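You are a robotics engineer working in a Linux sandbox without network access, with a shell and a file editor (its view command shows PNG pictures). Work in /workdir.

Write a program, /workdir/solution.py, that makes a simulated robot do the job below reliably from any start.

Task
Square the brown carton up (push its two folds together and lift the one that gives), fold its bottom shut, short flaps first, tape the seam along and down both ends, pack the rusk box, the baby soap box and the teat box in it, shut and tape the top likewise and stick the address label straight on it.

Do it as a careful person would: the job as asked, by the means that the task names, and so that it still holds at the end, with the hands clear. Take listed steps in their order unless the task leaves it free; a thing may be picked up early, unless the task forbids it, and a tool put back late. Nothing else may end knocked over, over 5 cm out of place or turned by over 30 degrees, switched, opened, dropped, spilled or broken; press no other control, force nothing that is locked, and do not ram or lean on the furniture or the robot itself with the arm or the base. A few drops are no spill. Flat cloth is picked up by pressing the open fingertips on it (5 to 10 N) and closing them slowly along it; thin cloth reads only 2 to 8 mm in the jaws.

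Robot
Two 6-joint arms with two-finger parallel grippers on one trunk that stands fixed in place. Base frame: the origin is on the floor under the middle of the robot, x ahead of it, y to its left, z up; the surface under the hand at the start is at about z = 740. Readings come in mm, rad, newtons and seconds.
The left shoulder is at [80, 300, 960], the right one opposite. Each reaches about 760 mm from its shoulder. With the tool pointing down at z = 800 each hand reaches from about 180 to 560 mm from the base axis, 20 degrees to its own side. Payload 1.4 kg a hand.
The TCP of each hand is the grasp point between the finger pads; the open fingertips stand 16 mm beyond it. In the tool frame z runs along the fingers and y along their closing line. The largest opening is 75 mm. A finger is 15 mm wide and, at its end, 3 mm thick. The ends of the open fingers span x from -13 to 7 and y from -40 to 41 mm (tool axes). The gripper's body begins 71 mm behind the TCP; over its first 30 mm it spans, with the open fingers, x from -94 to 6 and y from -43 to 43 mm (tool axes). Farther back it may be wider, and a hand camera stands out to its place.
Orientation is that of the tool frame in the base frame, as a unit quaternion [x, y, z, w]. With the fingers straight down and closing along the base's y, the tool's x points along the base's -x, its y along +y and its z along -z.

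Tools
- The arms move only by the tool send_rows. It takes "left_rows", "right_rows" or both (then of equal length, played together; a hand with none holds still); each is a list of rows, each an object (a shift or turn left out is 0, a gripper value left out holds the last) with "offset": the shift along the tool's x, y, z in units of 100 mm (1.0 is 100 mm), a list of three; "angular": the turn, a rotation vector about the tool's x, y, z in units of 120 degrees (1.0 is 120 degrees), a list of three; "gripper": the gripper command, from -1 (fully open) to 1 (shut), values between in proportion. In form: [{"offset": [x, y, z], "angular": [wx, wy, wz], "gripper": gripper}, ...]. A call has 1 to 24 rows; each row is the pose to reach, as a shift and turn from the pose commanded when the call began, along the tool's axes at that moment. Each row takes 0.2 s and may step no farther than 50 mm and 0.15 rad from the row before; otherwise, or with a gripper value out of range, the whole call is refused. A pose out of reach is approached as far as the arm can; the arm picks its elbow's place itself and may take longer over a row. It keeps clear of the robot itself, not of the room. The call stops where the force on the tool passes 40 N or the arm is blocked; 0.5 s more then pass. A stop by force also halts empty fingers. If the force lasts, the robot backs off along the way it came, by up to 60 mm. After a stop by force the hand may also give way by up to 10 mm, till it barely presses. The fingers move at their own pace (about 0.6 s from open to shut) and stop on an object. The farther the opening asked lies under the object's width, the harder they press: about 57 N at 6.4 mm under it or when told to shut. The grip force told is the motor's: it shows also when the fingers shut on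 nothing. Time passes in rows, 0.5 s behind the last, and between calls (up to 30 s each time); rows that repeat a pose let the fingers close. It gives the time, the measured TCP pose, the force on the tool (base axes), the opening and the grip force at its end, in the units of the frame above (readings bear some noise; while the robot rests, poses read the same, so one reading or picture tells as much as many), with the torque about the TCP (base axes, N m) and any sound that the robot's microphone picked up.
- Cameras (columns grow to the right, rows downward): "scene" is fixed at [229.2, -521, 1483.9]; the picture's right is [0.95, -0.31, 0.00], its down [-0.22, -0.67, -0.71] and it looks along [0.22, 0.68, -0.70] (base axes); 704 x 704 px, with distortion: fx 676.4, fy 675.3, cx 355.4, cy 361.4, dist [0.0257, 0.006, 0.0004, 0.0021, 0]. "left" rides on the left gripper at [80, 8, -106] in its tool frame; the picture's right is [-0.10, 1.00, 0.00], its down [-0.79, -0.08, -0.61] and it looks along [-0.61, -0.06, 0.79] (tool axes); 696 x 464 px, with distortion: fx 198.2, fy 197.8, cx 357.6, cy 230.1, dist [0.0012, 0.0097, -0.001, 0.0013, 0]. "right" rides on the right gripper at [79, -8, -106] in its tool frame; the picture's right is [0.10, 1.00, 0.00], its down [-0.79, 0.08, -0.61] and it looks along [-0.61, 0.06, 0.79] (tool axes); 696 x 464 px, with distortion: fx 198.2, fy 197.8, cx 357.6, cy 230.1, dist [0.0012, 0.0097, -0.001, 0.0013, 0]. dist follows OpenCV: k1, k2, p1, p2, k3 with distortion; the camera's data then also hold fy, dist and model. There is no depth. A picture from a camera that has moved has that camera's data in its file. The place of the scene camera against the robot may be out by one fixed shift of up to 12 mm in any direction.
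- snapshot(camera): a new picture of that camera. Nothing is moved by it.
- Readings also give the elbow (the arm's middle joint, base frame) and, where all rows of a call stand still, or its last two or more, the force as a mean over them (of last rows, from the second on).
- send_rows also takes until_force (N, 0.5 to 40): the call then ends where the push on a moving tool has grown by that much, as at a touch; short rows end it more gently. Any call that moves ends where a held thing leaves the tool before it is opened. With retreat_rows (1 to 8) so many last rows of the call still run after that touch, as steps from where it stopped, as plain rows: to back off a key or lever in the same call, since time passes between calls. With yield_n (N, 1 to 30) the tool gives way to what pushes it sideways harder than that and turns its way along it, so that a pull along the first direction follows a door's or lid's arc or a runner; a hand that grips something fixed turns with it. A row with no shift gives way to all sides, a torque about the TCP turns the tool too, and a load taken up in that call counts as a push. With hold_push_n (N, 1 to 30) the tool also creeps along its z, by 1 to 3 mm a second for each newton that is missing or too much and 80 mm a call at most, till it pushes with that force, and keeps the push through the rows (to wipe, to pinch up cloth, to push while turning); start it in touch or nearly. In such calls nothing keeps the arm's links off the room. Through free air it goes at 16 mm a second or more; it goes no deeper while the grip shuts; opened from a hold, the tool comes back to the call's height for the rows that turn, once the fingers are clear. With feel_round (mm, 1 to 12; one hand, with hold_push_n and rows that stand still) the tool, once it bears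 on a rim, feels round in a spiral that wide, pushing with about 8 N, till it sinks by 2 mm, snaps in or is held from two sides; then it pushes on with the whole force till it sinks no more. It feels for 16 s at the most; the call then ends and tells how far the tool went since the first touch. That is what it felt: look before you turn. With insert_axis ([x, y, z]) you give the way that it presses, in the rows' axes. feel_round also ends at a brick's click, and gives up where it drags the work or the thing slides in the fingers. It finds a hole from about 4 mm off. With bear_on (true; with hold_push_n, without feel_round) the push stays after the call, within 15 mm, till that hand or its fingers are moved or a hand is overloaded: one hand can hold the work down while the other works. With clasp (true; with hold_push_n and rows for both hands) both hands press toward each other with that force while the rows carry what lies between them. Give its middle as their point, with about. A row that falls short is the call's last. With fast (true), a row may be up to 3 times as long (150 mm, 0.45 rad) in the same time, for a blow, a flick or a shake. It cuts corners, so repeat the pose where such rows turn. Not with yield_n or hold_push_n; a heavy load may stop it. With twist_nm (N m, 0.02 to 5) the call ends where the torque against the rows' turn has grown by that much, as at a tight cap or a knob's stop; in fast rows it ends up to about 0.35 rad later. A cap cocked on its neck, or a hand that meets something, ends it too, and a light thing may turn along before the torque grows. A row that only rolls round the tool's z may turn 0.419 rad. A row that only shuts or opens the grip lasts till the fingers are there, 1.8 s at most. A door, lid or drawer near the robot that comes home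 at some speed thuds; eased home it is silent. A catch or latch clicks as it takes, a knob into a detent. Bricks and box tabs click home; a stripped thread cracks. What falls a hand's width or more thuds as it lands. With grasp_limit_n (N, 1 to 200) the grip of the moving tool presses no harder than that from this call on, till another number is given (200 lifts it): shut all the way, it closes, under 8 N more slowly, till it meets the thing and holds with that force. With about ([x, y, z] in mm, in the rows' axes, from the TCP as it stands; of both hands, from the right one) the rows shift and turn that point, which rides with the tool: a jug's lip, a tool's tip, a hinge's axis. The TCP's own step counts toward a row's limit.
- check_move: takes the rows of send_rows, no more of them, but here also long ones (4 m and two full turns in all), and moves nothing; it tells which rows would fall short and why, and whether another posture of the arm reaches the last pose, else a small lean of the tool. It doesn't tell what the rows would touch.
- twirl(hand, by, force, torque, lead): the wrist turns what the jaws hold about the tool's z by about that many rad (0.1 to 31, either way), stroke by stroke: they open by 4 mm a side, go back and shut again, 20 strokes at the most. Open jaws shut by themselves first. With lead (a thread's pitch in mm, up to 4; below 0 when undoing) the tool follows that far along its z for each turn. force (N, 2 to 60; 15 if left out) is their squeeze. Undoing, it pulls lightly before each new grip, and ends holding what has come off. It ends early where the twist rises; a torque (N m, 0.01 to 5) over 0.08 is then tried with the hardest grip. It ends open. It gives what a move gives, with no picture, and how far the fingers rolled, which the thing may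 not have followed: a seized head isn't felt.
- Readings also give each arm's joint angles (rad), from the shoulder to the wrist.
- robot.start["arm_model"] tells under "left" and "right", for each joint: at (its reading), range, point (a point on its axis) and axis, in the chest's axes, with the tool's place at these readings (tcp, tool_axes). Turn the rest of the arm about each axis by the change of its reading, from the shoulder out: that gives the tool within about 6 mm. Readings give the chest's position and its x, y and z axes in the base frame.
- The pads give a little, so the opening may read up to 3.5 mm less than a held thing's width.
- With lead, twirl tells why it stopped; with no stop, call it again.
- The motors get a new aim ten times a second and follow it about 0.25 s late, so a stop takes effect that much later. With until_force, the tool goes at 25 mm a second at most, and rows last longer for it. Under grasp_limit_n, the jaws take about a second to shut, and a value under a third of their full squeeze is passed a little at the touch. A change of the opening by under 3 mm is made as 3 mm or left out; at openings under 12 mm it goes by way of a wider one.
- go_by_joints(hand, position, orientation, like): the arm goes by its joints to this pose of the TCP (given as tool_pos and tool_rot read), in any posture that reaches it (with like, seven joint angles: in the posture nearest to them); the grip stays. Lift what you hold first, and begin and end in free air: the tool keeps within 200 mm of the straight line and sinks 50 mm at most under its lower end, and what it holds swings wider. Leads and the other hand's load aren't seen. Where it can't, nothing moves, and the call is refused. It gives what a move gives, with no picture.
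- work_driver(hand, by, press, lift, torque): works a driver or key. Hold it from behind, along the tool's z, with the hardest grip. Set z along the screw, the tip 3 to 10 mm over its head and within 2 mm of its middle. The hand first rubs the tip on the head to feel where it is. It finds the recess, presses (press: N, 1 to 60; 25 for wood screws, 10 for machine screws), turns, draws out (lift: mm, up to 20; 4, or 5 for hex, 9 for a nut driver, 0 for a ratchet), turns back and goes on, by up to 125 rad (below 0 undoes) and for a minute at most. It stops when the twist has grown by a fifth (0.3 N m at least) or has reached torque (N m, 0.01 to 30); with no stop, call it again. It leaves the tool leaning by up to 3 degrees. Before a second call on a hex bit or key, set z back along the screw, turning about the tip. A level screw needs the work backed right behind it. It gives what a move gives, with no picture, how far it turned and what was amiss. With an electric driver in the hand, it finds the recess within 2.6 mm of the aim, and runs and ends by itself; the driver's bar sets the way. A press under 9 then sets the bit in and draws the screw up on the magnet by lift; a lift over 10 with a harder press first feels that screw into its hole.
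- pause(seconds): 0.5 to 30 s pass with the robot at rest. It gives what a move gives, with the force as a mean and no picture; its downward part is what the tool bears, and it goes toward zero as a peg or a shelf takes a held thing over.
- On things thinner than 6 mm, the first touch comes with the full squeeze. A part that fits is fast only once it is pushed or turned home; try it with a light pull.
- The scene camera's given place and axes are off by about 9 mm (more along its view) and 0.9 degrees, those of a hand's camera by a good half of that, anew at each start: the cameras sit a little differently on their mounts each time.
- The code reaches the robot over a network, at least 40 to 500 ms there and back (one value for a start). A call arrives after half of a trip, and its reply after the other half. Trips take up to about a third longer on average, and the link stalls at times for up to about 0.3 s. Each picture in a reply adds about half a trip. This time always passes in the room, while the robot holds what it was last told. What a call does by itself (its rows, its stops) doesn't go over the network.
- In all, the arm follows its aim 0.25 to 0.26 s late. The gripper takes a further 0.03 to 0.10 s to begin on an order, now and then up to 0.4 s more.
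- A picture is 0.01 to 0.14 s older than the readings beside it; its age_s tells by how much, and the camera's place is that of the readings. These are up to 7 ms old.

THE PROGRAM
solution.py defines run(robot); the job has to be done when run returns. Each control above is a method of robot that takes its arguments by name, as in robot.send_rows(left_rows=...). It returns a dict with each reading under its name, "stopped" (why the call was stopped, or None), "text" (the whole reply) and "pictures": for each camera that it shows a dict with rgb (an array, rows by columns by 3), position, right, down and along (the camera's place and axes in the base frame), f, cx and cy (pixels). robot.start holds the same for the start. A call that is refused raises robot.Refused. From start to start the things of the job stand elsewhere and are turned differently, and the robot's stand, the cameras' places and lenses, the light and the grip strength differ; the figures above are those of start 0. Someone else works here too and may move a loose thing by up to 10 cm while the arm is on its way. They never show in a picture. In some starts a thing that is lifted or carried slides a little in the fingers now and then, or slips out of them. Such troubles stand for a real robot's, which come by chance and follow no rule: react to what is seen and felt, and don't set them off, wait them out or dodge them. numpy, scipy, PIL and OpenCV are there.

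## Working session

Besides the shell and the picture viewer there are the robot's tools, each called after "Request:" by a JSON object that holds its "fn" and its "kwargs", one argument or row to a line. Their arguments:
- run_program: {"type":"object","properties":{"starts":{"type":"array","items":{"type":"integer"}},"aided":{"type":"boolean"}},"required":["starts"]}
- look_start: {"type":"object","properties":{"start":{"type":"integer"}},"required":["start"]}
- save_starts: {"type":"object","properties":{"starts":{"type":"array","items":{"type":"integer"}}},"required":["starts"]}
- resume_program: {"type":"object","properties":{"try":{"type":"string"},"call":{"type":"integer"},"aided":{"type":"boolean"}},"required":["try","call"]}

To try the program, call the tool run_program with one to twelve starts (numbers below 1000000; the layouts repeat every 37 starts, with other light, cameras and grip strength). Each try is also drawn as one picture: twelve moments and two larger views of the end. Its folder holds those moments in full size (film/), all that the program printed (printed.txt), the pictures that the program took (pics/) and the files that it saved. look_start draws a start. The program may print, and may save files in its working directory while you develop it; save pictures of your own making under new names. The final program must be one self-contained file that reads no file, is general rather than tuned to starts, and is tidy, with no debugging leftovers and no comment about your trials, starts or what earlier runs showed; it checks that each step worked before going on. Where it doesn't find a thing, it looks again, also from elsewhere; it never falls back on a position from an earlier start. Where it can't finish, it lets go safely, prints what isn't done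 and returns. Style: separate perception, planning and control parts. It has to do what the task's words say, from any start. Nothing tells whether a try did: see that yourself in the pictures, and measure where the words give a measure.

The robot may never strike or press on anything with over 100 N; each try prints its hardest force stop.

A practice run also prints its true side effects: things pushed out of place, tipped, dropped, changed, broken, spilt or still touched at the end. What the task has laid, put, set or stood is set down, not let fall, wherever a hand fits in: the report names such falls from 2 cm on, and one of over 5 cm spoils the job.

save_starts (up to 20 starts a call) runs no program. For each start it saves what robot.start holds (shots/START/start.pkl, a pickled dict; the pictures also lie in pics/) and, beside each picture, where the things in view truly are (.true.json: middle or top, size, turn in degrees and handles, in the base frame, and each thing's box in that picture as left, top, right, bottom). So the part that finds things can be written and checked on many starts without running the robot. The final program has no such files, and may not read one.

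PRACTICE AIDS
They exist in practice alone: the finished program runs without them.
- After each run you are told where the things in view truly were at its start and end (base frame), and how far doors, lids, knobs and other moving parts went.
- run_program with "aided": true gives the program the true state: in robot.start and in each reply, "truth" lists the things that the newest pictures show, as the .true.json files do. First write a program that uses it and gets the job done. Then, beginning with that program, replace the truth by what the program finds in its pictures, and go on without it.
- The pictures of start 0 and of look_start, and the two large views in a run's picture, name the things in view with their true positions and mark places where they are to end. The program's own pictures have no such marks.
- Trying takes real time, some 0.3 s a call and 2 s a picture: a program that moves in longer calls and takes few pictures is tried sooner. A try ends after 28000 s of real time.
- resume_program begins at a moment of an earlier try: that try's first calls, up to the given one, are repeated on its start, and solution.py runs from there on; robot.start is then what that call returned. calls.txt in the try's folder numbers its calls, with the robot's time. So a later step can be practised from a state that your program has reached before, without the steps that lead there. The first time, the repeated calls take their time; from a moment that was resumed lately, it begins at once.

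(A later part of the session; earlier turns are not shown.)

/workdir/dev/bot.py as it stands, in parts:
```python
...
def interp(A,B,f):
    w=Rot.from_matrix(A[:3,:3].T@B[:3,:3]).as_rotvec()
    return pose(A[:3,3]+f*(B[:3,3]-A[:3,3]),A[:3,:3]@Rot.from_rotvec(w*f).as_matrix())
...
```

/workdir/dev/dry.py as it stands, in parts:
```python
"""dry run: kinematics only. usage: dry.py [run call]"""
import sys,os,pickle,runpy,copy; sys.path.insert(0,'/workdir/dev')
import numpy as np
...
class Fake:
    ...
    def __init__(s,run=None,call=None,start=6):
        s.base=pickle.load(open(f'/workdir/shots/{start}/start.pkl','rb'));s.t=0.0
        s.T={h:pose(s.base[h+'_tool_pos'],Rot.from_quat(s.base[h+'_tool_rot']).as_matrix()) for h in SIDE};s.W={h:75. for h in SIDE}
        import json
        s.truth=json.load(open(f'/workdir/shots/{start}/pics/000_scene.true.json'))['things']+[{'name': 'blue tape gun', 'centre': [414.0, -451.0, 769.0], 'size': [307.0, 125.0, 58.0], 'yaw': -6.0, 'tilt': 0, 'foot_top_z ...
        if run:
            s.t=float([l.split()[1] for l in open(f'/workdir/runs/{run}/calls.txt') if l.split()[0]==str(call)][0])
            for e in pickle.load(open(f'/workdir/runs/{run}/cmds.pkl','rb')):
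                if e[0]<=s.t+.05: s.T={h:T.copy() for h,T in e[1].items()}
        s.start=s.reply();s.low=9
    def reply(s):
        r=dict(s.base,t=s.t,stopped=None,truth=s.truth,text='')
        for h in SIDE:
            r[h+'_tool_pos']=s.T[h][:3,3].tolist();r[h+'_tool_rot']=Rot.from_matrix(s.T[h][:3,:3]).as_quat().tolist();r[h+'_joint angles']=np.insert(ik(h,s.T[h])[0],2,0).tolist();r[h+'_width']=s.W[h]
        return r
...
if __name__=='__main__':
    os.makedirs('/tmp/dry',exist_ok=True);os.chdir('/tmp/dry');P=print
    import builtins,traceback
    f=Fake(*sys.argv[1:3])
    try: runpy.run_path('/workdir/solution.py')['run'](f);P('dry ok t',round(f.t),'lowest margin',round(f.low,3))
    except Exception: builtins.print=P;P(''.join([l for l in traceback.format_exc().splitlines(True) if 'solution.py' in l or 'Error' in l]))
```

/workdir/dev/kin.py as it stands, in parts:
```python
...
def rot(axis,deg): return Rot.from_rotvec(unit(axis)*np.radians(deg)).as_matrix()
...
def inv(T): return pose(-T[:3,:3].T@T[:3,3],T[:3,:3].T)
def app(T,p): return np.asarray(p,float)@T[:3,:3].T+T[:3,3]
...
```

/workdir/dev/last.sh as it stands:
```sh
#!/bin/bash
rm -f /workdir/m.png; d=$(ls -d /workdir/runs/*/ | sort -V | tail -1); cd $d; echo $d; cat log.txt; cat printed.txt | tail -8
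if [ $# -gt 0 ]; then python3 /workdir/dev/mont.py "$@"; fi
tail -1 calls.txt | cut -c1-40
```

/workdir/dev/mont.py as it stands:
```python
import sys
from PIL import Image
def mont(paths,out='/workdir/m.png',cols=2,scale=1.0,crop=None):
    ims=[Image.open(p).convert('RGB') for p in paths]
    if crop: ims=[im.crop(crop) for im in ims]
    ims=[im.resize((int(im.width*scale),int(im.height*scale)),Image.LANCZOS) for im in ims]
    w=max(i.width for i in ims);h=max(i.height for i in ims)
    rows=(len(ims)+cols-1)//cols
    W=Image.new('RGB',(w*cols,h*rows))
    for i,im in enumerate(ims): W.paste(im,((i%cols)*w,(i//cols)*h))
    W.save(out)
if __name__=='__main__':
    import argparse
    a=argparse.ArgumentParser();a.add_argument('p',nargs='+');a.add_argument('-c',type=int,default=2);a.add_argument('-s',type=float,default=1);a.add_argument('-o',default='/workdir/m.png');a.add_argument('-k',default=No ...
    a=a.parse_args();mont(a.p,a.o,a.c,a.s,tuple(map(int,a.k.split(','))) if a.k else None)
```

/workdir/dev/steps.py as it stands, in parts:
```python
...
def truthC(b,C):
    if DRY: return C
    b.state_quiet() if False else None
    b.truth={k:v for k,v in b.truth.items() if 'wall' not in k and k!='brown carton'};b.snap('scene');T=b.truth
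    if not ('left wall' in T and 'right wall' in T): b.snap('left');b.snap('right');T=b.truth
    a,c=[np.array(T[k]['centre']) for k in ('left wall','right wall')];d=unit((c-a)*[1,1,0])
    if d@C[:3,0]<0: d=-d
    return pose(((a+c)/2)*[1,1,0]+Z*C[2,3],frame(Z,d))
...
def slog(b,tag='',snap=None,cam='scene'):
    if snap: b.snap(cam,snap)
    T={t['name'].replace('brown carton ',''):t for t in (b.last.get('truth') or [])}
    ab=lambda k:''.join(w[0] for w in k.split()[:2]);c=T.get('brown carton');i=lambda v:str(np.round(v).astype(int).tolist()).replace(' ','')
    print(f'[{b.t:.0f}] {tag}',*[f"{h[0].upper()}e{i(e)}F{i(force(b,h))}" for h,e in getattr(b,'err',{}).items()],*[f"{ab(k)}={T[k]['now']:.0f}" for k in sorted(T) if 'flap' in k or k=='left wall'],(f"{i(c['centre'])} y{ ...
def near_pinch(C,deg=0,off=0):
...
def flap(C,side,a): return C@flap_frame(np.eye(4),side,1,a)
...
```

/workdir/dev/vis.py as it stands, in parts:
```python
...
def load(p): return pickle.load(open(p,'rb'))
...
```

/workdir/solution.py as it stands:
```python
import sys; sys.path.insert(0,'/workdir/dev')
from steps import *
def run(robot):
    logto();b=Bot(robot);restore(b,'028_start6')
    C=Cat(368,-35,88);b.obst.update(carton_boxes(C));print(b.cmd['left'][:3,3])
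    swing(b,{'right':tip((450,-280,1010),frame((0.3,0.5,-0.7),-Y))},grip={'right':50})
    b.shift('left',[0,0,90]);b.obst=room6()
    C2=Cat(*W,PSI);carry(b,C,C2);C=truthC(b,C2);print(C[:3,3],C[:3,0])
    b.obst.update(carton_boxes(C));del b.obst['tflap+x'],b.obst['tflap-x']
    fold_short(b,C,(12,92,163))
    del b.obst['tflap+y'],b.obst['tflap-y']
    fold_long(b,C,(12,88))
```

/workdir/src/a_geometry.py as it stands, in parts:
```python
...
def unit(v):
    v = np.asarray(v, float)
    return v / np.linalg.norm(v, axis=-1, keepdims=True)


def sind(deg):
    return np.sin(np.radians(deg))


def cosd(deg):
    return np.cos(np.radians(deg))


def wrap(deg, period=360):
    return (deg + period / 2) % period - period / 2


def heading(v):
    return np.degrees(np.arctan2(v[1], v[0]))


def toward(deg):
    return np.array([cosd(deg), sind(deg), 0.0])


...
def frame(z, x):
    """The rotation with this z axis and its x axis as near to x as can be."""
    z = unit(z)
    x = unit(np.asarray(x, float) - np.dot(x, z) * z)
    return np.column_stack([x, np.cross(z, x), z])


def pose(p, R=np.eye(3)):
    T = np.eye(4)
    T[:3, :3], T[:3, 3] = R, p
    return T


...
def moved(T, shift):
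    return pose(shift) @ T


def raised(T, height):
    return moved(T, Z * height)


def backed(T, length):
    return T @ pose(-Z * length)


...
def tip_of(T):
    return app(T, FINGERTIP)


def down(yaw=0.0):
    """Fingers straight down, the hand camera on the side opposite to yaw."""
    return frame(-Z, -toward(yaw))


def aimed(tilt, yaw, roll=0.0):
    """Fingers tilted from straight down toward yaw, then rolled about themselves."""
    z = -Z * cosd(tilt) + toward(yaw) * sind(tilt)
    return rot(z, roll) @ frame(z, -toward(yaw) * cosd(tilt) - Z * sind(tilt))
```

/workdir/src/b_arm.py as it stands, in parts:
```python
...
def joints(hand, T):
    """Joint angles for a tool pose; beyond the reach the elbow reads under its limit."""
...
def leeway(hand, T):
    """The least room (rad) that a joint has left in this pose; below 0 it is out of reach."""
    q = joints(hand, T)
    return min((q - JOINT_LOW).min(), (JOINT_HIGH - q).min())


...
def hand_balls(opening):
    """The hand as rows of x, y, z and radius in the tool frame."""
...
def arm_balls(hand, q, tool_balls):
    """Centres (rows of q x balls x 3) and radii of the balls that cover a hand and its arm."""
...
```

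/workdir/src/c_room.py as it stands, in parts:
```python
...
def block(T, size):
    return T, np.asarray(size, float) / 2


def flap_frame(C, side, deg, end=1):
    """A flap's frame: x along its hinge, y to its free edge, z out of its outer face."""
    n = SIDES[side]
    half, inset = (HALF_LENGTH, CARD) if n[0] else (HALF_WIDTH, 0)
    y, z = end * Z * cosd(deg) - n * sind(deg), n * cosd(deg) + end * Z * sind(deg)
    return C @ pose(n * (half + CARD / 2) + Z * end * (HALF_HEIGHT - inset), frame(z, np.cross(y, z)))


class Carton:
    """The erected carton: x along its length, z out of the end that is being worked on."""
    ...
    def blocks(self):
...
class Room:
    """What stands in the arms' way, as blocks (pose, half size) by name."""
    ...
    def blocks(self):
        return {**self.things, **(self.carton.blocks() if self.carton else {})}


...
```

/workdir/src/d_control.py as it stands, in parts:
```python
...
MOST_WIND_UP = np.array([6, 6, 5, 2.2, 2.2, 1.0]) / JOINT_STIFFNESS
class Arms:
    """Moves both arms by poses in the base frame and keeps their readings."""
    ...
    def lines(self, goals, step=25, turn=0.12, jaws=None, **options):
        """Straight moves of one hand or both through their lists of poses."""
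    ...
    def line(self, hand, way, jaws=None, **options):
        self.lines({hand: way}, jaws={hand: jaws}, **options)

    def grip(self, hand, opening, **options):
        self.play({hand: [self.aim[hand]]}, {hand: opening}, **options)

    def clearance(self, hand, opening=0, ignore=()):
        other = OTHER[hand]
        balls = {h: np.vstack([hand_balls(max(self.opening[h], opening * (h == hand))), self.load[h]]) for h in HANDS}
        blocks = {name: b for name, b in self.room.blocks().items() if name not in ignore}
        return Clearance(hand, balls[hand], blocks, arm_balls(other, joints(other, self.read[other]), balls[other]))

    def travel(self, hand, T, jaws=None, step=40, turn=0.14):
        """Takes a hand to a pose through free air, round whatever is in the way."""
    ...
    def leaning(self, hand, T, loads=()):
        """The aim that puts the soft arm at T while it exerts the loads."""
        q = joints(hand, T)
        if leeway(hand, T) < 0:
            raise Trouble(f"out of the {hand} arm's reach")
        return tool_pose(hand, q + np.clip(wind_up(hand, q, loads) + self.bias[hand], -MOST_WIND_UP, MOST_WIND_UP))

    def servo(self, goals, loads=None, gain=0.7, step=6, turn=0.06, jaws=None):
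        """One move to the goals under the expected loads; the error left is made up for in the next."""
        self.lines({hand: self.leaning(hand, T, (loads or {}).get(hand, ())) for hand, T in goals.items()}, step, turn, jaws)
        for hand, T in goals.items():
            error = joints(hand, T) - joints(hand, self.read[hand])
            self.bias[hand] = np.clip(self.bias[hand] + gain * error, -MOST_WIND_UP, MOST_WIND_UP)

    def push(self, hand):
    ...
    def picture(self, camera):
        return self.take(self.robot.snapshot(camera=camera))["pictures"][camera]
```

```bash
cd /workdir/src
cat > f_poses.py <<'E'
# ------------------------------------------- planning: where the hands go

WORK_SPOT, WORK_HEADING = (435.0, -45.0), 138.0
TOP = HALF_HEIGHT + CARD
END = HALF_LENGTH + CARD


def carton_pose(place, yaw, on_flaps):
    """The carton's frame when its near short wall faces yaw; it stands on open flaps or a shut end."""
    return pose((*place, TABLE + HALF_HEIGHT + (FLAP if on_flaps else 2 * CARD)), rot(Z, yaw - 180))


def facing(C):
    return heading(-C[:3, 0]) % 360


def flap_pinch(C, side, deg, slant, along, out, turn):
    """Jaws round a flap, the fingers in its plane and slanted toward its x."""
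    z = X * sind(slant) - Y * cosd(slant)
    return flap_frame(C, side, deg) @ put((along, out, 0), frame(z, turn * np.cross(Z, z)))


def near_flap_pinch(C, deg=0):
    return flap_pinch(C, "near long", deg, 40, 0, 50, -1)


def far_flap_pinch(C, deg):
    return flap_pinch(C, "far long", deg, -58, 86, 58, 1)


def flap_push(C, side, deg, lean, out, along):
    """Shut fingertips on a flap's outer face, leaning toward its wall."""
    n = C[:3, :3] @ SIDES[side]
    point = app(flap_frame(C, side, deg), (along, out, CARD / 2))
    return put(point, frame(n * sind(lean) - Z * cosd(lean), n), (np.interp(deg - lean, (80, 130), (-6, 6)), 0, 16))


def near_short_push(C, deg, out=50):
    return flap_push(C, "near short", deg, np.interp(deg, (0, 45, 90, 135, 165), (-10, -20, -28, -26, -15)), out, 6)


def far_short_push(C, deg):
    point = app(flap_frame(C, "far short", deg), (-10, 50, np.interp(deg, (0, 60), (8, 3))))
    return put(point, aimed(28, facing(C) - 82, 15))


def near_long_push(C, deg):
    return flap_push(C, "near long", deg, np.interp(deg, (0, 45, 90), (-10, -20, -25)), 52, 30)


def flap_load(C, side, deg, T):
    """What the fingertips exert to hold a flap at deg against its crease."""
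    force = (4.0 if "short" in side else 6.2) * np.interp(deg, (-20, 10, 90, 160), (0, 0.6, 1, 1.2))
    return [(-flap_frame(C, side, max(deg, 30))[:3, 2] * force, tip_of(T))]


def seam_hold(C, height=0, across=0):
    """Open fingertips on both long flaps, near the end where the tape will finish."""
    return put(app(C, (-60, across, TOP + height)), aimed(40, facing(C) - 180), (7, 0, 16))


def side_hold(C, height=0):
    """Shut fingertips on the far long flap, out of the tape gun's way."""
    return put(app(C, (-80, 60, TOP + height)), aimed(55, -90, -45))


# The tape gun's frame: x toward its nose, z along the roller.
GUN_SIZE, GUN_WEIGHT, GUN_CENTRE = (307, 125, 58), 3.8, np.array([30.0, 0, 0])
ROLLER, ROLLER_RADIUS = np.array([141.5, -50.5, 0]), 12.0
GUN_CARRY_GRIP = pose((-72, -17, -7), down(0))
GUN_WORK_GRIP = pose((-34, -17, -7), down(180))
GUN_REST = pose((400, -440, TABLE + 29), rot(Z, -95))


def gun_balls(grip):
    balls = [(x, -17, 0, 17) for x in np.linspace(-137, -20, 6)] + [(*ROLLER[:2], z, 12) for z in (-14, 0, 14)]
    for z in (-27, 27):
        balls += [(*(np.array([38, 11, z]) + 52 * toward(deg)), 0) for deg in range(0, 360, 30)]
        balls += [(38, 11, z, 0), (130, -25, z, 0), (90, -40, z, 0)]
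    balls = np.array(balls + [(-40, -25, -27, 0), (-40, 15, -27, 0)], float)
    return np.c_[app(inv(grip), balls[:, :3]), balls[:, 3]]


def gun_at(C, x, z, nose):
    """The gun with its roller's middle at x, z over the seam; nose is its angle from straight down."""
    R = frame(-C[:3, 1], -Z * cosd(nose) - C[:3, 0] * sind(nose))
    return put(app(C, (x, 0, z)), R, ROLLER)
E
cat > g_job.py <<'E'
# ---------------------------------------------------- the steps of the job

class Job:
    def __init__(self, robot):
        self.room = Room()
        self.arms = Arms(robot, self.room)
        self.eyes = Eyes(self.arms)

    def carry(self, goal):
        """Moves the standing carton by its near long flap."""
        arms, carton = self.arms, self.room.carton
        start, end = near_flap_pinch(carton.pose), near_flap_pinch(goal)
        arms.travel(LEFT, raised(start, 50), jaws=50)
        arms.line(LEFT, start, step=12)
        arms.grip(LEFT, 0)
        arms.line(LEFT, [raised(start, 6), raised(end, 6), end], step=12, turn=0.07)
        arms.grip(LEFT, 50)
        arms.line(LEFT, raised(end, 50), step=15)
        carton.pose = goal
        note(self, "carried")
        self.eyes.find_carton(carton)

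    def fold_short_flaps(self):
        arms, carton = self.arms, self.room.carton
        C = carton.pose
        pushes = {LEFT: ("near short", near_short_push), RIGHT: ("far short", far_short_push)}
        for hand, (_, push) in pushes.items():
            arms.travel(hand, push(C, -30), jaws=0)
        note(self, "at short flaps")
        for deg in (-8, 12, 30, 50, 70, 92):
            goals = {hand: push(C, deg) for hand, (_, push) in pushes.items()}
            arms.servo(goals, {hand: flap_load(C, side, deg, goals[hand]) for hand, (side, _) in pushes.items()})
            note(self, deg, deg in (12, 92) and f"a{deg}")
        for deg in (115, 140, 163):
            T = near_short_push(C, deg, 55)
            arms.servo({LEFT: T}, {LEFT: flap_load(C, "near short", deg, T)})
            note(self, deg, deg == 163 and "a163")
        arms.line(LEFT, [near_short_push(C, deg, 55) for deg in (140, 115, 90, 60)], step=10, turn=0.1)
        carton.flaps.update({"near short": 90, "far short": 90})
        note(self, "short", "short")

    def fold_long_flaps(self):
        arms, carton = self.arms, self.room.carton
        C = carton.pose
        arms.travel(LEFT, backed(far_flap_pinch(C, 0), 55), jaws=45)
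        arms.line(LEFT, far_flap_pinch(C, 0), step=12)
        arms.grip(LEFT, 0)
        note(self, "pinched")
        arms.line(LEFT, [far_flap_pinch(C, deg) for deg in (15, 30, 45, 58)], turn=0.08)
        note(self, "A58", "A58")
        T = far_short_push(C, 92)
        arms.line(RIGHT, [raised(T, 12), moved(T, Z * 45 - C[:3, 1] * 15), moved(T, Z * 100 - C[:3, 1] * 25)], step=12)
        arms.line(LEFT, far_flap_pinch(C, 72), turn=0.08)
        carton.flaps["far long"] = 72
        note(self, "A72")
        arms.travel(RIGHT, near_long_push(C, -30))
        for deg in (-8, 12, 30, 50, 70, 88):
            T = near_long_push(C, deg)
            arms.servo({RIGHT: T}, {RIGHT: flap_load(C, "near long", deg, T)})
            note(self, deg, deg in (12, 88) and f"b{deg}")
        arms.line(LEFT, [far_flap_pinch(C, deg) for deg in (55, 38)], turn=0.08)
        arms.grip(LEFT, 25)
        arms.line(LEFT, backed(far_flap_pinch(C, 38), 60), step=15)
        carton.flaps.update({"near long": 88, "far long": 42})
        note(self, "A free")
        arms.travel(LEFT, seam_hold(C, 70, 6), jaws=75)
        for height, across, force in ((30, 6, 4), (0, 0, 9)):
            T = seam_hold(C, height, across)
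            arms.line(LEFT, arms.leaning(LEFT, T, [(-Z * force, tip_of(T))]), step=6)
        note(self, "landed", "land")
        arms.line(LEFT, arms.leaning(LEFT, T, [(-Z * 14, tip_of(T))]), jaws=66, step=6)
        arms.line(RIGHT, raised(near_long_push(C, 88), 60), step=15)
        carton.flaps.update({"near long": 90, "far long": 90})
        note(self, "held", "held")
E
cat > /workdir/dev/harness.py <<'E'
# ---- development harness (not part of the final program)
import os, sys, pickle, builtins, traceback
DRY = os.getcwd().startswith('/tmp/dry')
np.set_printoptions(precision=1, suppress=True, linewidth=200)
LOG = open('log.txt', 'w')
def log(*a): builtins.print(*a, file=LOG, flush=True)
def ints(v): return str(np.round(v).astype(int).tolist()).replace(' ', '')
class Spy:
    def __init__(s, robot, n): s.r = robot; s.n = n; s.start = s.last = robot.start; s.Refused = robot.Refused; s.truth = {}; s.keep(robot.start)
    def keep(s, r):
        s.last = r; s.t = r.get('t', 0)
        s.now = {t['name'].replace('brown carton ', ''): t for t in r.get('truth') or []}
        for k, t in s.now.items(): s.truth[k] = dict(t, t=s.t)
        return r
    def __getattr__(s, name):
        def call(**k):
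            s.n += 1
            return s.keep(getattr(s.r, name)(**k))
        return call
def shot(job, cam, name):
    p = job.arms.picture(cam); a = job.arms
    if not DRY:
        pickle.dump(dict(p, read=dict(a.read), opening=dict(a.opening), truth=a.robot.now), open(name + '.pkl', 'wb')); cv2.imwrite(name + '.png', p['rgb'][:, :, ::-1])
    return p
def true_carton(T, guess):
    if not ('left wall' in T and 'right wall' in T):
        c = T.get('brown carton')
        if not c: return None
        d = toward(c['yaw']); d = d * np.sign(d @ guess[:3, 0]); n = np.cross(Z, d); m = np.array(c['centre'])
        return pose(m + n * 76.75 * np.sign(n @ (guess[:3, 3] - m)), frame(Z, d))
    a, c = [np.array(T[k]['centre']) for k in ('left wall', 'right wall')]; d = toward(T['brown carton']['yaw']) if 'brown carton' in T else unit((c - a) * [1, 1, 0])
    return pose((a + c) / 2, frame(Z, d * np.sign(d @ guess[:3, 0])))
def note(job, tag='', snap=None, cam='scene'):
    a = job.arms; s = a.robot
    if snap: shot(job, cam, snap)
    T = s.now; ab = lambda k: ''.join(w[0] for w in k.split()[:2]); out = []
    if DRY: T = {}
    for h in HANDS:
        F = a.push(h); e = tip_of(a.read[h]) - tip_of(a.aim[h])
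        if np.linalg.norm(e) > 3: out.append(f'{h[0].upper()}e{ints(e)}F{ints(F)}')
    out += [f"{ab(k)}={T[k]['now']:.0f}" for k in sorted(T) if ('flap' in k and abs(T[k]['now']) > 3) or k == 'left wall']
    c = T.get('brown carton')
    if c and job.room.carton and c['tilt'] > 60:
        C = job.room.carton.pose; D = true_carton(T, C)
        out.append(f"d{ints(app(inv(C), D[:3, 3]))} {wrap(facing(D) - facing(C)):.1f}deg t{c['tilt']}")
    elif c: out.append(f"{ints(c['centre'])} y{c['yaw']:.0f} t{c['tilt']}")
    log(f'[{s.t:.0f}] {tag}', *out, *a.heard[getattr(a, 'told', 0):]); a.told = len(a.heard)
class TruthEyes:
    def __init__(s, arms): s.arms = arms
    def find_carton(s, carton):
        if DRY: return
        for cam in ('scene', 'left', 'right'):
            s.arms.picture(cam); T = s.arms.robot.now
            if 'left wall' in T and 'right wall' in T: break
        D = true_carton(T, carton.pose); D[2, 3] = carton.pose[2, 3]; carton.pose = D
    def thing(s, name, cam, guess=None):
        if DRY and guess is not None: return guess
        s.arms.picture(cam); t = s.arms.robot.truth[name]
        return pose(t['centre'], rot(Z, t['yaw']))
Eyes = globals().get('Eyes', TruthEyes)
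def state_of(job):
    d = {k: v for k, v in job.__dict__.items() if k not in ('room', 'arms', 'eyes')}
    return dict(job=d, things=job.room.things, carton=job.room.carton and job.room.carton.__dict__, aim=job.arms.aim, bias=job.arms.bias, load=job.arms.load)
def mark(job, name):
    n = job.arms.robot.n; log(f'== {name}: call {n} t {job.arms.robot.t:.0f}')
    pickle.dump(state_of(job), open(f'state_{n}.pkl', 'wb'))
def begin(robot, run=None, call=0):
    job = Job(Spy(robot, call))
    f = f'/workdir/runs/{run}/state_{call}.pkl'
    if run and os.path.exists(f):
        st = pickle.load(open(f, 'rb')); job.__dict__.update(st['job']); job.room.things = st['things']
        if st['carton']: job.room.carton = Carton(None, 0); job.room.carton.__dict__.update(st['carton'])
        job.arms.aim, job.arms.bias, job.arms.load = st['aim'], st['bias'], st['load']
    elif run:
        for t, c in pickle.load(open(f'/workdir/runs/{run}/cmds.pkl', 'rb')):
            if t <= job.arms.robot.t + .05: job.arms.aim = dict(c)
    if DRY:
        if run: job.arms.robot.r.T = dict(job.arms.aim); job.arms.read = dict(job.arms.aim)
        play = job.arms.play
        def checked(paths, jaws=None, **k):
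            a = job.arms; n = max(map(len, paths.values())); w = {}; m = 9; keep = dict(a.read)
            for i in range(n):
                a.read.update({h: p[min(i, len(p) - 1)] for h, p in paths.items()})
                for h in paths:
                    op = dict(a.opening)
                    if (jaws or {}).get(h) is not None and i > 2: a.opening[h] = jaws[h]
                    c = a.clearance(h); a.opening = op; m = min(m, leeway(h, a.read[h]))
                    for nm, v in zip(c.names, c(joints(h, a.read[h]))[0]): w[h[0] + ':' + nm] = min(w.get(h[0] + ':' + nm, 99), v)
            a.read = keep; w = {k: round(float(v)) for k, v in w.items() if v < 8}
            if w or m < .06:
                f = sys._getframe()
                while not isinstance(f.f_locals.get('self'), Job) and f.f_code.co_name != 'trial': f = f.f_back
                log(f'  ! {f.f_code.co_name}:{f.f_lineno} m{m:.2f} {w}')
            return play(paths, jaws, **k)
        job.arms.play = checked
    return job
def things6(job):
    for k, c, size, yaw in (('rusk', (286, 178, 760), (125, 55, 40), -86), ('soap', (391, 177, 756), (85, 55, 32), -88), ('teat', (388, 361, 760), (90, 48, 40), 9), ('feeder', (546, 190, 777), (118, 120, 75), 0), ('label', (520, 190, 815), (114, 76, 1), 0), ('gun', (414, -451, 769), GUN_SIZE, -6)):
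        job.room.things[k] = block(pose(c, rot(Z, yaw)), size)
    job.room.things['leaflet'] = block(pose((712, -66, 872), rot(Y, 28)), (6, 420, 300))
def run(robot):
    try: trial(robot)
    except Exception: log(''.join(l for l in traceback.format_exc().splitlines(True) if 'solution.py' in l or not l.startswith(' ')))
E
cat > /workdir/dev/build.sh <<'E'
#!/bin/bash
# build.sh: src + harness + trial.py -> solution.py ; with args also a dry run
cd /workdir; for f in src/[a-h]_*.py dev/harness.py trial.py; do cat $f; echo; echo; done > solution.py
python3 dev/dry2.py "$@"
E
cat > /workdir/dev/dry2.py <<'E'
"""dry run of solution.py with ideal kinematics; prints warnings (-v: whole log)"""
import sys,os,pickle,runpy,json,re,time; sys.path.insert(0,'/workdir/dev')
from dry import *
m=re.search(r"^[^#\n]*begin\(robot, *'(\w+_start(\d+))', *(\d+)",open('/workdir/trial.py').read(),re.M)
start=int(m.group(2)) if m else int(os.environ.get('S',6))
os.makedirs('/tmp/dry',exist_ok=True);os.chdir('/tmp/dry');f=Fake(start=start%37)
if m: f.t=float([l.split()[1] for l in open(f'/workdir/runs/{m.group(1)}/calls.txt') if l.split()[0]==m.group(3)][0]);f.start=f.reply()
t0=time.time();runpy.run_path('/workdir/solution.py')['run'](f)
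for l in open('log.txt'):
    if '-v' in sys.argv or not l.startswith('['): print(l.rstrip())
print('dry t',round(f.t),'cpu',round(time.time()-t0,1))
E
chmod +x /workdir/dev/build.sh; cd /workdir
cat > trial.py <<'E'
def trial(robot):
    job = begin(robot, '028_start6', 80); things6(job); arms = job.arms
    job.room.carton = Carton(carton_pose((368, -35), 88, True), True)
    arms.travel(RIGHT, put((450, -280, 1010), aimed(40, 60)), jaws=50)
    job.carry(carton_pose(WORK_SPOT, WORK_HEADING, True)); mark(job, 'carried')
    job.fold_short_flaps(); mark(job, 'short')
    job.fold_long_flaps(); mark(job, 'long')
E
dev/build.sh
```

```text
  ! carry:551 m0.81 {'l:near long': -2}
  ! carry:552 m0.92 {'l:near long': 4}
== carried: call 87 t 149
  ! fold_short_flaps:567 m0.31 {'l:near short': -2, 'r:far short': 4}
  ! fold_short_flaps:567 m0.32 {'l:near short': -1, 'r:far short': -2}
  ! fold_short_flaps:567 m0.39 {'l:near short': -2, 'r:far short': 3}
  ! fold_short_flaps:567 m0.49 {'l:near short': 2}
  ! fold_short_flaps:567 m0.60 {'l:near short': 2}
  ! fold_short_flaps:567 m0.68 {'l:carton': -9, 'l:near short': -2, 'r:carton': -6, 'r:far short': 6}
  ! fold_short_flaps:571 m0.83 {'l:carton': -28, 'l:near short': -1}
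  ! fold_short_flaps:571 m0.87 {'l:carton': -40, 'l:near short': -2}
  ! fold_short_flaps:571 m0.73 {'l:carton': -37, 'l:near short': -5}
  ! fold_short_flaps:573 m0.63 {'l:carton': -42, 'l:near short': -3}
== short: call 103 t 174
  ! fold_long_flaps:584 m0.61 {'l:near long': 2, 'l:far long': -2}
  ! fold_long_flaps:587 m0.35 {'r:carton': 1, 'r:far short': 3}
  ! fold_long_flaps:588 m0.55 {'l:near long': -2}
  ! fold_long_flaps:594 m0.29 {'r:near long': -1}
  ! fold_long_flaps:594 m0.31 {'r:near long': -1}
  ! fold_long_flaps:594 m0.39 {'r:near long': 3}
  ! fold_long_flaps:594 m0.46 {'r:near long': 4}
  ! fold_long_flaps:594 m0.55 {'r:near long': 4}
  ! fold_long_flaps:594 m0.63 {'r:carton': -2, 'r:far short': 6, 'r:near long': 2}
  ! fold_long_flaps:596 m0.58 {'l:near long': 0, 'l:far long': -1}
  ! fold_long_flaps:604 m0.91 {'l:far long': -1}
  ! fold_long_flaps:604 m1.03 {'l:carton': -15, 'l:near short': -1, 'l:near long': -1, 'l:far long': -2}
  ! fold_long_flaps:606 m1.04 {'l:carton': -20, 'l:near short': -1, 'l:near long': -2, 'l:far long': -1}
  ! fold_long_flaps:607 m0.49 {'r:near long': 8}
== long: call 129 t 217
dry t 217 cpu 0.7
```

```bash
cd /workdir; cat > /tmp/t.py <<'E'
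import runpy,os; os.chdir('/tmp/dry'); g=runpy.run_path('/workdir/solution.py'); globals().update(g)
C=carton_pose(WORK_SPOT,WORK_HEADING,True);ct=Carton(C,True);ct.flaps.update({'near short':90,'far short':90})
B=hand_balls(4)
for deg in (0,30,58,72):
    T=far_flap_pinch(C,deg);c,r=arm_balls(LEFT,joints(LEFT,T),B);c=c[0]
    F,h=ct.blocks()['near long'];d=np.abs(app(inv(F),c))-h;d=np.linalg.norm(np.maximum(d,0),axis=1)+np.minimum(d.max(1),0)-r
    i=d.argmin();print(deg,d[i],i,len(B),B[i] if i<len(B) else '',app(inv(C),c[i]),np.degrees(joints(LEFT,T)), 'z',inv(C)[:3,:3]@T[:3,2]*100,'x',inv(C)[:3,:3]@T[:3,0]*100)
E
python3 /tmp/t.py; sed -n 584p solution.py
```

```text
0 116.99345347301708 92 130 [  6. -50. -71.   0.] [-163.    26.8  149.5] [ 28.3  -4.9 125.7   1.9  78.4  -7.4] z [ 84.8  -0.  -53. ] x [-53.   -0.  -84.8]
30 49.9776693164655 77 130 [-69. -50. -71.   0.] [-123.2  -47.9  166.3] [ 46.8  -4.6 132.7  -9.  109.6 -23.7] z [ 84.8  26.5 -45.9] x [-53.   42.4 -73.4]
58 0.7816461844695368 57 130 [-78. -26. -55.   0.] [-104.9  -74.2  114.2] [ 59.4   7.8 139.8 -35.  133.  -46.2] z [ 84.8  44.9 -28.1] x [-53.   71.9 -44.9]
72 -1.4862990834198797 58 130 [-78.   2. -55.   0.] [-104.9  -76.5  102.4] [ 62.8  19.3 142.4 -56.8 140.6 -62.9] z [ 84.8  50.4 -16.4] x [-53.   80.7 -26.2]
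        arms.line(LEFT, [far_flap_pinch(C, deg) for deg in (15, 30, 45, 58)], turn=0.08)
```

```bash
cd /workdir; sed -i 's/"far long", deg, -58, 86, 58, 1)/"far long", deg, -72, 88, 56, 1)/' src/f_poses.py; dev/build.sh | grep long_f; python3 /tmp/t.py
```

```text
  ! fold_long_flaps:584 m0.40 {'l:far long': -2}
  ! fold_long_flaps:587 m0.35 {'r:carton': 1, 'r:far short': 3}
  ! fold_long_flaps:594 m0.29 {'r:near long': -1}
  ! fold_long_flaps:594 m0.31 {'r:near long': -1}
  ! fold_long_flaps:594 m0.39 {'r:near long': 3}
  ! fold_long_flaps:594 m0.46 {'r:near long': 4}
  ! fold_long_flaps:594 m0.55 {'r:near long': 4}
  ! fold_long_flaps:594 m0.63 {'r:carton': -2, 'r:far short': 6, 'r:near long': 2}
  ! fold_long_flaps:596 m0.30 {'l:far long': -1}
  ! fold_long_flaps:604 m0.91 {'l:far long': -1}
  ! fold_long_flaps:604 m1.03 {'l:carton': -15, 'l:near short': -1, 'l:near long': -1, 'l:far long': -2}
  ! fold_long_flaps:606 m1.04 {'l:carton': -20, 'l:near short': -1, 'l:near long': -2, 'l:far long': -1}
  ! fold_long_flaps:607 m0.49 {'r:near long': 8}
0 118.26484799005362 87 130 [-19. -50. -71.   0.] [-164.9   26.8  151.5] [ 26.8  -8.  142.  -25.3  75.5  -4.8] z [ 95.1   0.  -30.9] x [-30.9   0.  -95.1]
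30 59.03891365763239 77 130 [-69. -50. -71.   0.] [-149.4  -40.8  154.1] [ 43.3  -6.7 147.4 -34.9 100.1 -28.4] z [ 95.1  15.5 -26.8] x [-30.9  47.6 -82.4]
58 23.22189506484552 57 130 [-78. -26. -55.   0.] [-131.4  -66.   109.1] [ 54.8   7.6 152.2 -59.2 117.8 -54.3] z [ 95.1  26.2 -16.4] x [-30.9  80.7 -50.4]
72 21.42168709571007 57 130 [-78. -26. -55.   0.] [-131.4  -76.    72.8] [ 58.1  19.6 153.2 -76.3 123.1 -69.2] z [95.1 29.4 -9.5] x [-30.9  90.5 -29.4]
```

Request:
{"fn": "resume_program", "kwargs": {
  "try": "028_start6",
  "call": 80,
  "aided": true
}}

```text
start 6: the program ran to its end; ended at 170 s after 19 calls; force stops 1, the hardest at 50 N; side effects: carton right bottom is still touched; carton left bottom is still touched; picture: runs/044_start6/film.png
truly, at the start (base frame, mm): brown carton middle [386.0, -45.0, 742.0], turned -90.0 degrees; rusk box middle [286.0, 178.0, 760.0], turned -86.0 degrees; brown carton inside top [341.0, -45.0, 818.0], turned -90.0 degrees; baby soap box middle [391.0, 177.0, 756.0], turned -88.0 degrees; teat box middle [388.0, 361.0, 760.0], turned -171.0 degrees; address label middle [520.0, 190.0, 815.0], turned -90.0 degrees; brown carton left bottom flap middle [301.0, -10.0, 748.0], turned to 0.0 degrees (shut 90.0, open 0.0); brown carton front bottom flap middle [297.0, -45.0, 742.0], turned to 0.0 degrees (shut 90.0, open 0.0); brown carton left wall middle [386.0, -10.0, 748.0], turned to 2.0 degrees (shut 90.0, open 0.0); brown carton back bottom flap middle [297.0, -195.0, 751.0], turned to 0.0 degrees (shut 90.0, open 0.0); brown carton back wall middle [386.0, -195.0, 751.0], turned to 178.0 degrees (shut 90.0, open 0.0); brown carton left top flap middle [471.0, -10.0, 748.0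], turned to 0.0 degrees (shut 90.0, open 0.0); brown carton right bottom flap middle [301.0, -230.0, 744.0], turned to -0.0 degrees (shut 90.0, open 0.0); brown carton front top flap middle [475.0, -45.0, 742.0], turned to 0.0 degrees (shut 90.0, open 0.0); brown carton right wall middle [386.0, -230.0, 744.0], turned to 2.0 degrees (shut 90.0, open 0.0); label feeder middle [546.0, 190.0, 777.0], turned -90.0 degrees
truly, at the end (base frame, mm): brown carton middle [392.0, -97.0, 866.0], turned -43.0 degrees; rusk box middle [286.0, 178.0, 760.0], turned -86.0 degrees; baby soap box middle [391.0, 177.0, 756.0], turned -88.0 degrees; teat box middle [388.0, 361.0, 760.0], turned -171.0 degrees; brown carton right bottom flap middle [516.0, -99.0, 928.0], turned to 66.8 degrees (shut 90.0, open 0.0); brown carton left bottom flap middle [383.0, 10.0, 946.0], turned to 29.0 degrees (shut 90.0, open 0.0); brown carton left wall middle [372.0, 24.0, 866.0], turned to 78.6 degrees (shut 90.0, open 0.0); brown carton right wall middle [536.0, -128.0, 866.0], turned to 78.6 degrees (shut 90.0, open 0.0); brown carton front bottom flap middle [391.0, -99.0, 955.0], turned to -3.6 degrees (shut 90.0, open 0.0); brown carton back bottom flap middle [527.0, 5.0, 951.0], turned to -23.0 degrees (shut 90.0, open 0.0); brown carton back wall middle [516.0, -6.0, 866.0], turned to 101.4 degrees (shut 90.0, open 0.0); brown carton left top flap middle [372.0, 23.0, 781.0], turned to 1.1 degrees (shut 90.0, open 0.0); brown carton right top flap middle [536.0, -128.0, 781.0], turned to -0.0 degrees (shut 90.0, open 0.0); brown carton back top flap middle [512.0, -11.0, 777.0], turned to 9.2 degrees (shut 90.0, open 0.0); brown carton front top flap middle [392.0, -98.0, 778.0],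 turned to -1.0 degrees (shut 90.0, open 0.0); carton leaflet middle [736.0, -66.0, 873.0], turned -88.0 degrees
truly, parts that move: brown carton left bottom flap turns from 90 (shut) to 0 (open) degrees: 0 at the start, 0 to 29.4 on the way, 29 at the end; brown carton front bottom flap turns from 90 (shut) to 0 (open) degrees: 0 at the start, -6.4 to 1.2 on the way, -3.6 at the end; brown carton left wall turns from 90 (shut) to 0 (open) degrees: 2 at the start, 2 to 81.4 on the way, 78.6 at the end; brown carton back bottom flap turns from 90 (shut) to 0 (open) degrees: 0 at the start, -32.2 to 0 on the way, -23 at the end; brown carton back wall turns from 90 (shut) to 0 (open) degrees: 178 at the start, 98.6 to 178 on the way, 101.4 at the end; brown carton left top flap turns from 90 (shut) to 0 (open) degrees: 0 at the start, 0 to 1.1 on the way, 1.1 at the end; brown carton right bottom flap turns from 90 (shut) to 0 (open) degrees: -0 at the start, -0 to 66.8 on the way, 66.8 at the end; brown carton front top flap turns from 90 (shut) to 0 (open) degrees: 0 at the start, -1 to 1.9 on the way, -1 at the end
```

```bash
cd /workdir; dev/last.sh a12.png a92.png a163.png short.png A58.png b12.png b88.png land.png held.png -c 3 -s 0.8 -k 230,130,660,560
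```

```text
/workdir/runs/044_start6/
[150] carried Re[3,2,1]F[-1,-1,1] bb=-15 lw=81 d[5,3,0] -1.0deg t90
== carried: call 88 t 0
[157] at short flaps bb=-15 lw=81 d[0,0,0] 0.0deg t90
[158] -8 bb=-15 lw=81 d[10,0,0] 0.0deg t90
[0] 12 Le[-7,8,0]F[2,-2,-2] Re[9,-5,-1]F[-2,2,2] bb=-15 lb=13 lw=80 rb=7 d[7,0,0] -1.0deg t90
[163] 30 Le[-11,11,-1]F[3,-3,-3] Re[18,-11,1]F[-4,4,1] bb=-15 lb=24 lw=78 rb=13 d[4,2,0] -1.0deg t90
[164] 50 Le[-20,24,-6]F[4,-5,-2] Re[21,-8,3]F[-5,4,-1] bb=-15 fb=-4 lb=27 lw=78 rb=44 d[4,-1,0] -1.0deg t90
[166] 70 Le[-31,41,-10]F[7,-10,-7] Re[27,-10,9]F[-4,6,-8] bb=-23 fb=-6 lb=28 lw=75 rb=60 d[8,-5,0] 0.0deg t90
[0] 92 Le[-42,64,-12]F[12,-17,-22] Re[33,-8,20]F[-2,9,-18] bb=-32 bt=4 fb=-6 lb=29 lw=74 rb=67 d[8,-1,0] 0.0deg t90
Traceback (most recent call last):
  File "solution.py", line 713, in run
  File "solution.py", line 722, in trial
  File "solution.py", line 571, in fold_short_flaps
  File "solution.py", line 431, in servo
  File "solution.py", line 395, in lines
  File "solution.py", line 384, in play
<run_path>.Trouble: stopped in row 4 (left hand): the force on the tool passed its limit at 50 N (the readings are from after the stop); the commanded pose is now the measured one

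99 170.2 s send_rowsTraceback (most recent call last):
  File "/workdir/dev/mont.py", line 15, in <module>
    a=a.parse_args();mont(a.p,a.o,a.c,a.s,tuple(map(int,a.k.split(','))) if a.k else None)
                     ~~~~^^^^^^^^^^^^^^^^^^^^^^^^^^^^^^^^^^^^^^^^^^^^^^^^^^^^^^^^^^^^^^^^^
  File "/workdir/dev/mont.py", line 4, in mont
    ims=[Image.open(p).convert('RGB') for p in paths]
         ~~~~~~~~~~^^^
    fp = builtins.open(filename, "rb")
FileNotFoundError: [Errno 2] No such file or directory: 'a163.png'
```

View /workdir/m.png

```text
The path /workdir/m.png does not exist. Please provide a valid path.
```

```bash
cd /workdir; sed -i "s/s.t = r.get('t', 0)/s.t = r.get('t', s.__dict__.get('t', 0))/" dev/harness.py; sed -i 's/for p in paths\]/for p in paths if __import__("os").path.exists(p)]/' dev/mont.py; dev/last.sh a12.png a92.png -c 2 -s 1.5 -k 280,130,620,480 >/dev/null; tail -n +3 runs/041_start6/solution.py | head -30; cut -c1-170 runs/041_start6/log.txt | head -20
```

```text
def run(robot):
    logto();b=Bot(robot);restore(b,'028_start6')
    C=Cat(368,-35,88)
    swing(b,{'right':tip((450,-280,1010),frame((0.3,0.5,-0.7),-Y))},grip={'right':50})
    C2=Cat(*W,102);carry(b,C,C2);C=truthC(b,C2);print(C[:3,3],C[:3,0])
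    b.obst.update(carton_boxes(C));del b.obst['tflap+x'],b.obst['tflap-x']
    b.shift('left',[-40,130,0])
    short_flaps(b,C,135,(22,90,135))
    C=truthC(b,C);print(C[:3,3],C[:3,0]);b.obst=room6();swing(b,{'right':aimed((400,-280,1000),30,30)})
    C2=Cat(*W,140);carry(b,C,C2);C=truthC(b,C2);print(C[:3,3],C[:3,0])
    b.shift('left',[70,120,0])
    long_flaps(b,C,(12,40,85))
[140] pinched Le[-1  0  0] Re[ 0  1 -1] bb=-15 bt=-0 fb=1 ft=1 lb=-1 lt=1 lw=81 rb=-0 [267, -111, 866] y-73 t90
[147] carried Le[1 0 1] Re[ 0  1 -1] bb=-15 bt=-0 fb=1 lb=-1 lt=1 lw=81 rb=-0 rt=-0 [267, -111, 866] y-73 t90
[ 343.5 -100.   866.5] [ 0.3 -1.   0. ]
[153] -8 Le[0,-1,1]F[1,0,-2] Re[0,2,0]F[0,0,0] bb=-15 bt=-0 fb=1 lb=-1 lt=1 lw=81 rb=-0 rt=-0 [267,-111,866] y-73 t90
[155] 8 Le[0,0,1]F[1,-1,-3] Re[2,-1,1]F[0,1,-1] bb=-15 bt=-0 fb=1 lb=7 lt=1 lw=81 rb=6 rt=-0 [267,-111,866] y-73 t90
[157] 22 Le[-2,0,1]F[2,-2,-6] Re[4,1,1]F[-2,2,-2] bb=-15 bt=0 fb=-0 lb=21 lt=1 lw=81 rb=21 rt=-0 [267,-111,866] y-74 t90
[160] 45 Le[-4,19,-5]F[2,-7,-4] Re[-2,-14,-4]F[-2,7,-1] bb=-15 bt=0 fb=-1 lb=32 lt=1 lw=85 rb=28 rt=-0 [262,-112,866] y-74 t90
[162] 65 Le[-3,12,-4]F[1,-8,-4] Re[-3,-3,0]F[-1,7,-3] bb=-15 bt=0 fb=-3 lb=64 lt=1 lw=86 rb=63 rt=-0 [262,-115,866] y-74 t90
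[163] 90 Le[2,-11,3]F[0,-3,-3] Re[-2,4,1]F[0,3,-3] bb=-15 bt=1 fb=-2 lb=92 lt=1 lw=87 rb=94 rt=-0 [264,-119,866] y-74 t90
[166] 112 Le[1,-9,4]F[0,0,-4] Re[-1,7,2]F[1,-1,-4] bb=-15 bt=1 fb=-2 lb=109 lt=1 lw=87 rb=111 rt=-0 [264,-119,866] y-74 t90
[168] 135 Le[-1,-3,1]F[0,2,-4] Re[-1,1,0]F[1,-2,-3] bb=-15 bt=1 fb=-2 lb=135 lt=1 lw=87 rb=138 rt=-0 [264,-119,866] y-74 t90
[174] short done Le[ 1  1 -1] Re[-1  0  0] bb=-15 bt=1 fb=-2 lb=73 lt=1 lw=87 rb=74 rt=-0 [264, -119, 866] y-74 t90
[ 338.5 -101.   866.5] [ 0.3 -1.   0. ]
[183] pinched Le[0 1 1] Re[0 1 0] bb=-15 fb=-2 ft=1 lb=73 lt=1 lw=87 rb=74 rt=-0 [268, -118, 866] y-74 t90
[191] carried Le[-1 -1  0] Re[0 1 0] bb=-15 fb=-2 ft=1 lb=73 lt=1 lw=87 rb=74 rt=-0 [403, -111, 866] y-41 t90
[457.  -56.5 866.5] [ 0.8 -0.7  0. ]
[197] 0 Le[4,3,0]F[-1,-1,0] Re[-4,-1,-3]F[1,1,1] bb=-8 bt=1 fb=3 ft=1 lb=73 lt=1 lw=88 rt=-0 [401,-119,867] y-42 t90
[199] 12 Le[1,0,0]F[-2,-3,-1] Re[-2,-1,-2]F[3,3,0] bb=10 bt=1 fb=9 ft=1 lb=73 lt=1 lw=90 rb=74 [407,-115,866] y-42 t90
[201] 25 Le[12,7,1]F[-6,-7,-3] Re[-10,-9,-10]F[7,7,-3] bb=10 bt=2 fb=9 ft=0 lb=73 lt=1 lw=90 rb=74 [409,-114,866] y-43 t90
[203] 40 Le[24,11,7]F[-10,-11,-6] Re[-21,-16,-20]F[10,11,-3] bb=10 bt=1 fb=9 ft=1 lb=74 lt=1 lw=90 rb=75 [411,-114,866] y-45 t90
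```

View /workdir/m.png

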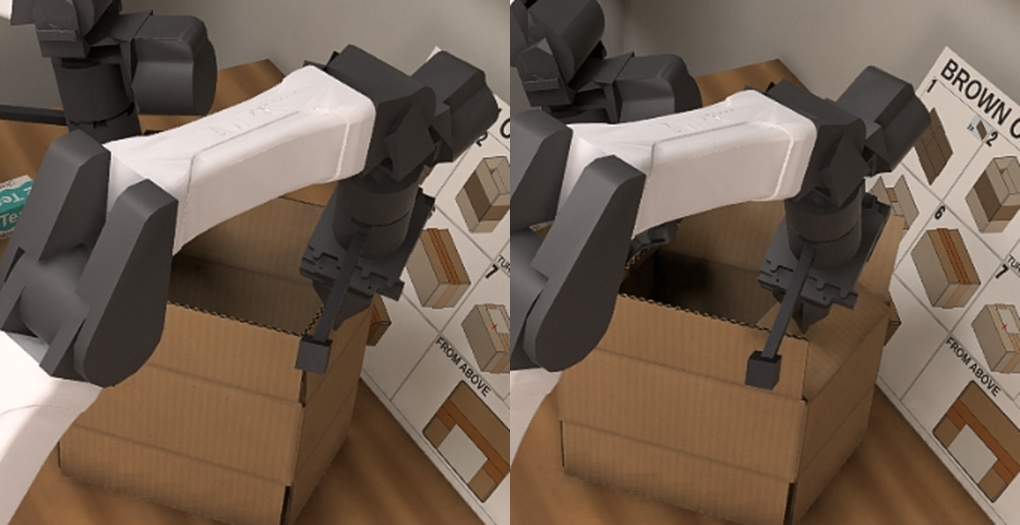

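```bash
cd /workdir; python3 - <<'E'
import re
def sub(f,a,b):
    s=open(f).read();assert a in s,a;open(f,'w').write(s.replace(a,b))
sub('src/d_control.py','''    def servo(self, goals, loads=None, gain=0.7, step=6, turn=0.06, jaws=None):
        """One move to the goals under the expected loads; the error left is made up for in the next."""
        self.lines({hand: self.leaning(hand, T, (loads or {}).get(hand, ())) for hand, T in goals.items()}, step, turn, jaws)
        for hand, T in goals.items():
            error = joints(hand, T) - joints(hand, self.read[hand])
            self.bias[hand] = np.clip(self.bias[hand] + gain * error, -MOST_WIND_UP, MOST_WIND_UP)
''','''    def servo(self, goals, loads=None, within=4.0, tries=3, step=6, turn=0.06, jaws=None):
        """Moves to the goals under the expected loads and makes up for what the joints give way."""
        for _ in range(tries):
            self.lines({hand: self.leaning(hand, T, (loads or {}).get(hand, ())) for hand, T in goals.items()}, step, turn, jaws)
            for hand, T in goals.items():
                error = joints(hand, T) - joints(hand, self.read[hand])
                self.bias[hand] = np.clip(self.bias[hand] + 0.7 * error, -MOST_WIND_UP, MOST_WIND_UP)
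            miss = max(np.linalg.norm(tip_of(T) - tip_of(self.read[hand])) for hand, T in goals.items())
            if miss < within:
                break
        return miss
''')
sub('src/f_poses.py','''def near_short_push(C, deg, out=50):
    return flap_push(C, "near short", deg, np.interp(deg, (0, 45, 90, 135, 165), (-10, -20, -28, -26, -15)), out, 6)
''','''def push_radius(deg):
    return np.interp(deg, (30, 90), (62, 54))


def near_short_push(C, deg):
    return flap_push(C, "near short", deg, np.interp(deg, (0, 45, 90, 135, 165), (-10, -20, -28, -26, -15)), push_radius(deg), 6)
''')
sub('src/f_poses.py','(-10, 50, np.interp','(-6, push_radius(deg), np.interp')
sub('src/f_poses.py','(-10, -20, -25)), 52, 30)','(-10, -20, -25)), push_radius(deg), 30)')
sub('src/f_poses.py','''    force = (4.0 if "short" in side else 6.2) * np.interp(deg, (-20, 10, 90, 160), (0, 0.6, 1, 1.2))
    return [(-flap_frame(C, side, max(deg, 30))[:3, 2] * force, tip_of(T))]''','''    moment = (230 if "short" in side else 340) * np.interp(deg, (-10, 20, 90, 160), (0, 0.85, 1, 1.2))
    return [(-flap_frame(C, side, deg)[:3, 2] * moment / push_radius(deg), tip_of(T))]''')
sub('src/g_job.py','near_short_push(C, deg, 55)','near_short_push(C, deg)')
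sub('src/g_job.py','(-8, 12, 30, 50, 70, 92)','(-3, 15, 32, 50, 70, 92)')
sub('src/g_job.py','(-8, 12, 30, 50, 70, 88)','(-3, 15, 32, 50, 70, 88)')
sub('src/g_job.py','(12, 92)','(32, 92)');sub('src/g_job.py','(12, 88)','(32, 88)')
sub('src/g_job.py','(C, -30)','(C, -22)')
E
cat > trial.py <<'E'
def trial(robot):
    job = begin(robot, '044_start6', 88); arms = job.arms
    job.fold_short_flaps(); mark(job, 'short')
    job.fold_long_flaps(); mark(job, 'long')
E
dev/build.sh | grep -v "short'\|long'"; sed -n 86,90p runs/044_start6/calls.txt | cut -c1-60
```

```text
== short: call 110 t 182
== long: call 141 t 233
dry t 233 cpu 0.6
86 147.9 s send_rows
87 149.6 s send_rows
88 150.0 s snapshot
89 153.9 s send_rows
90 156.7 s send_rows
```

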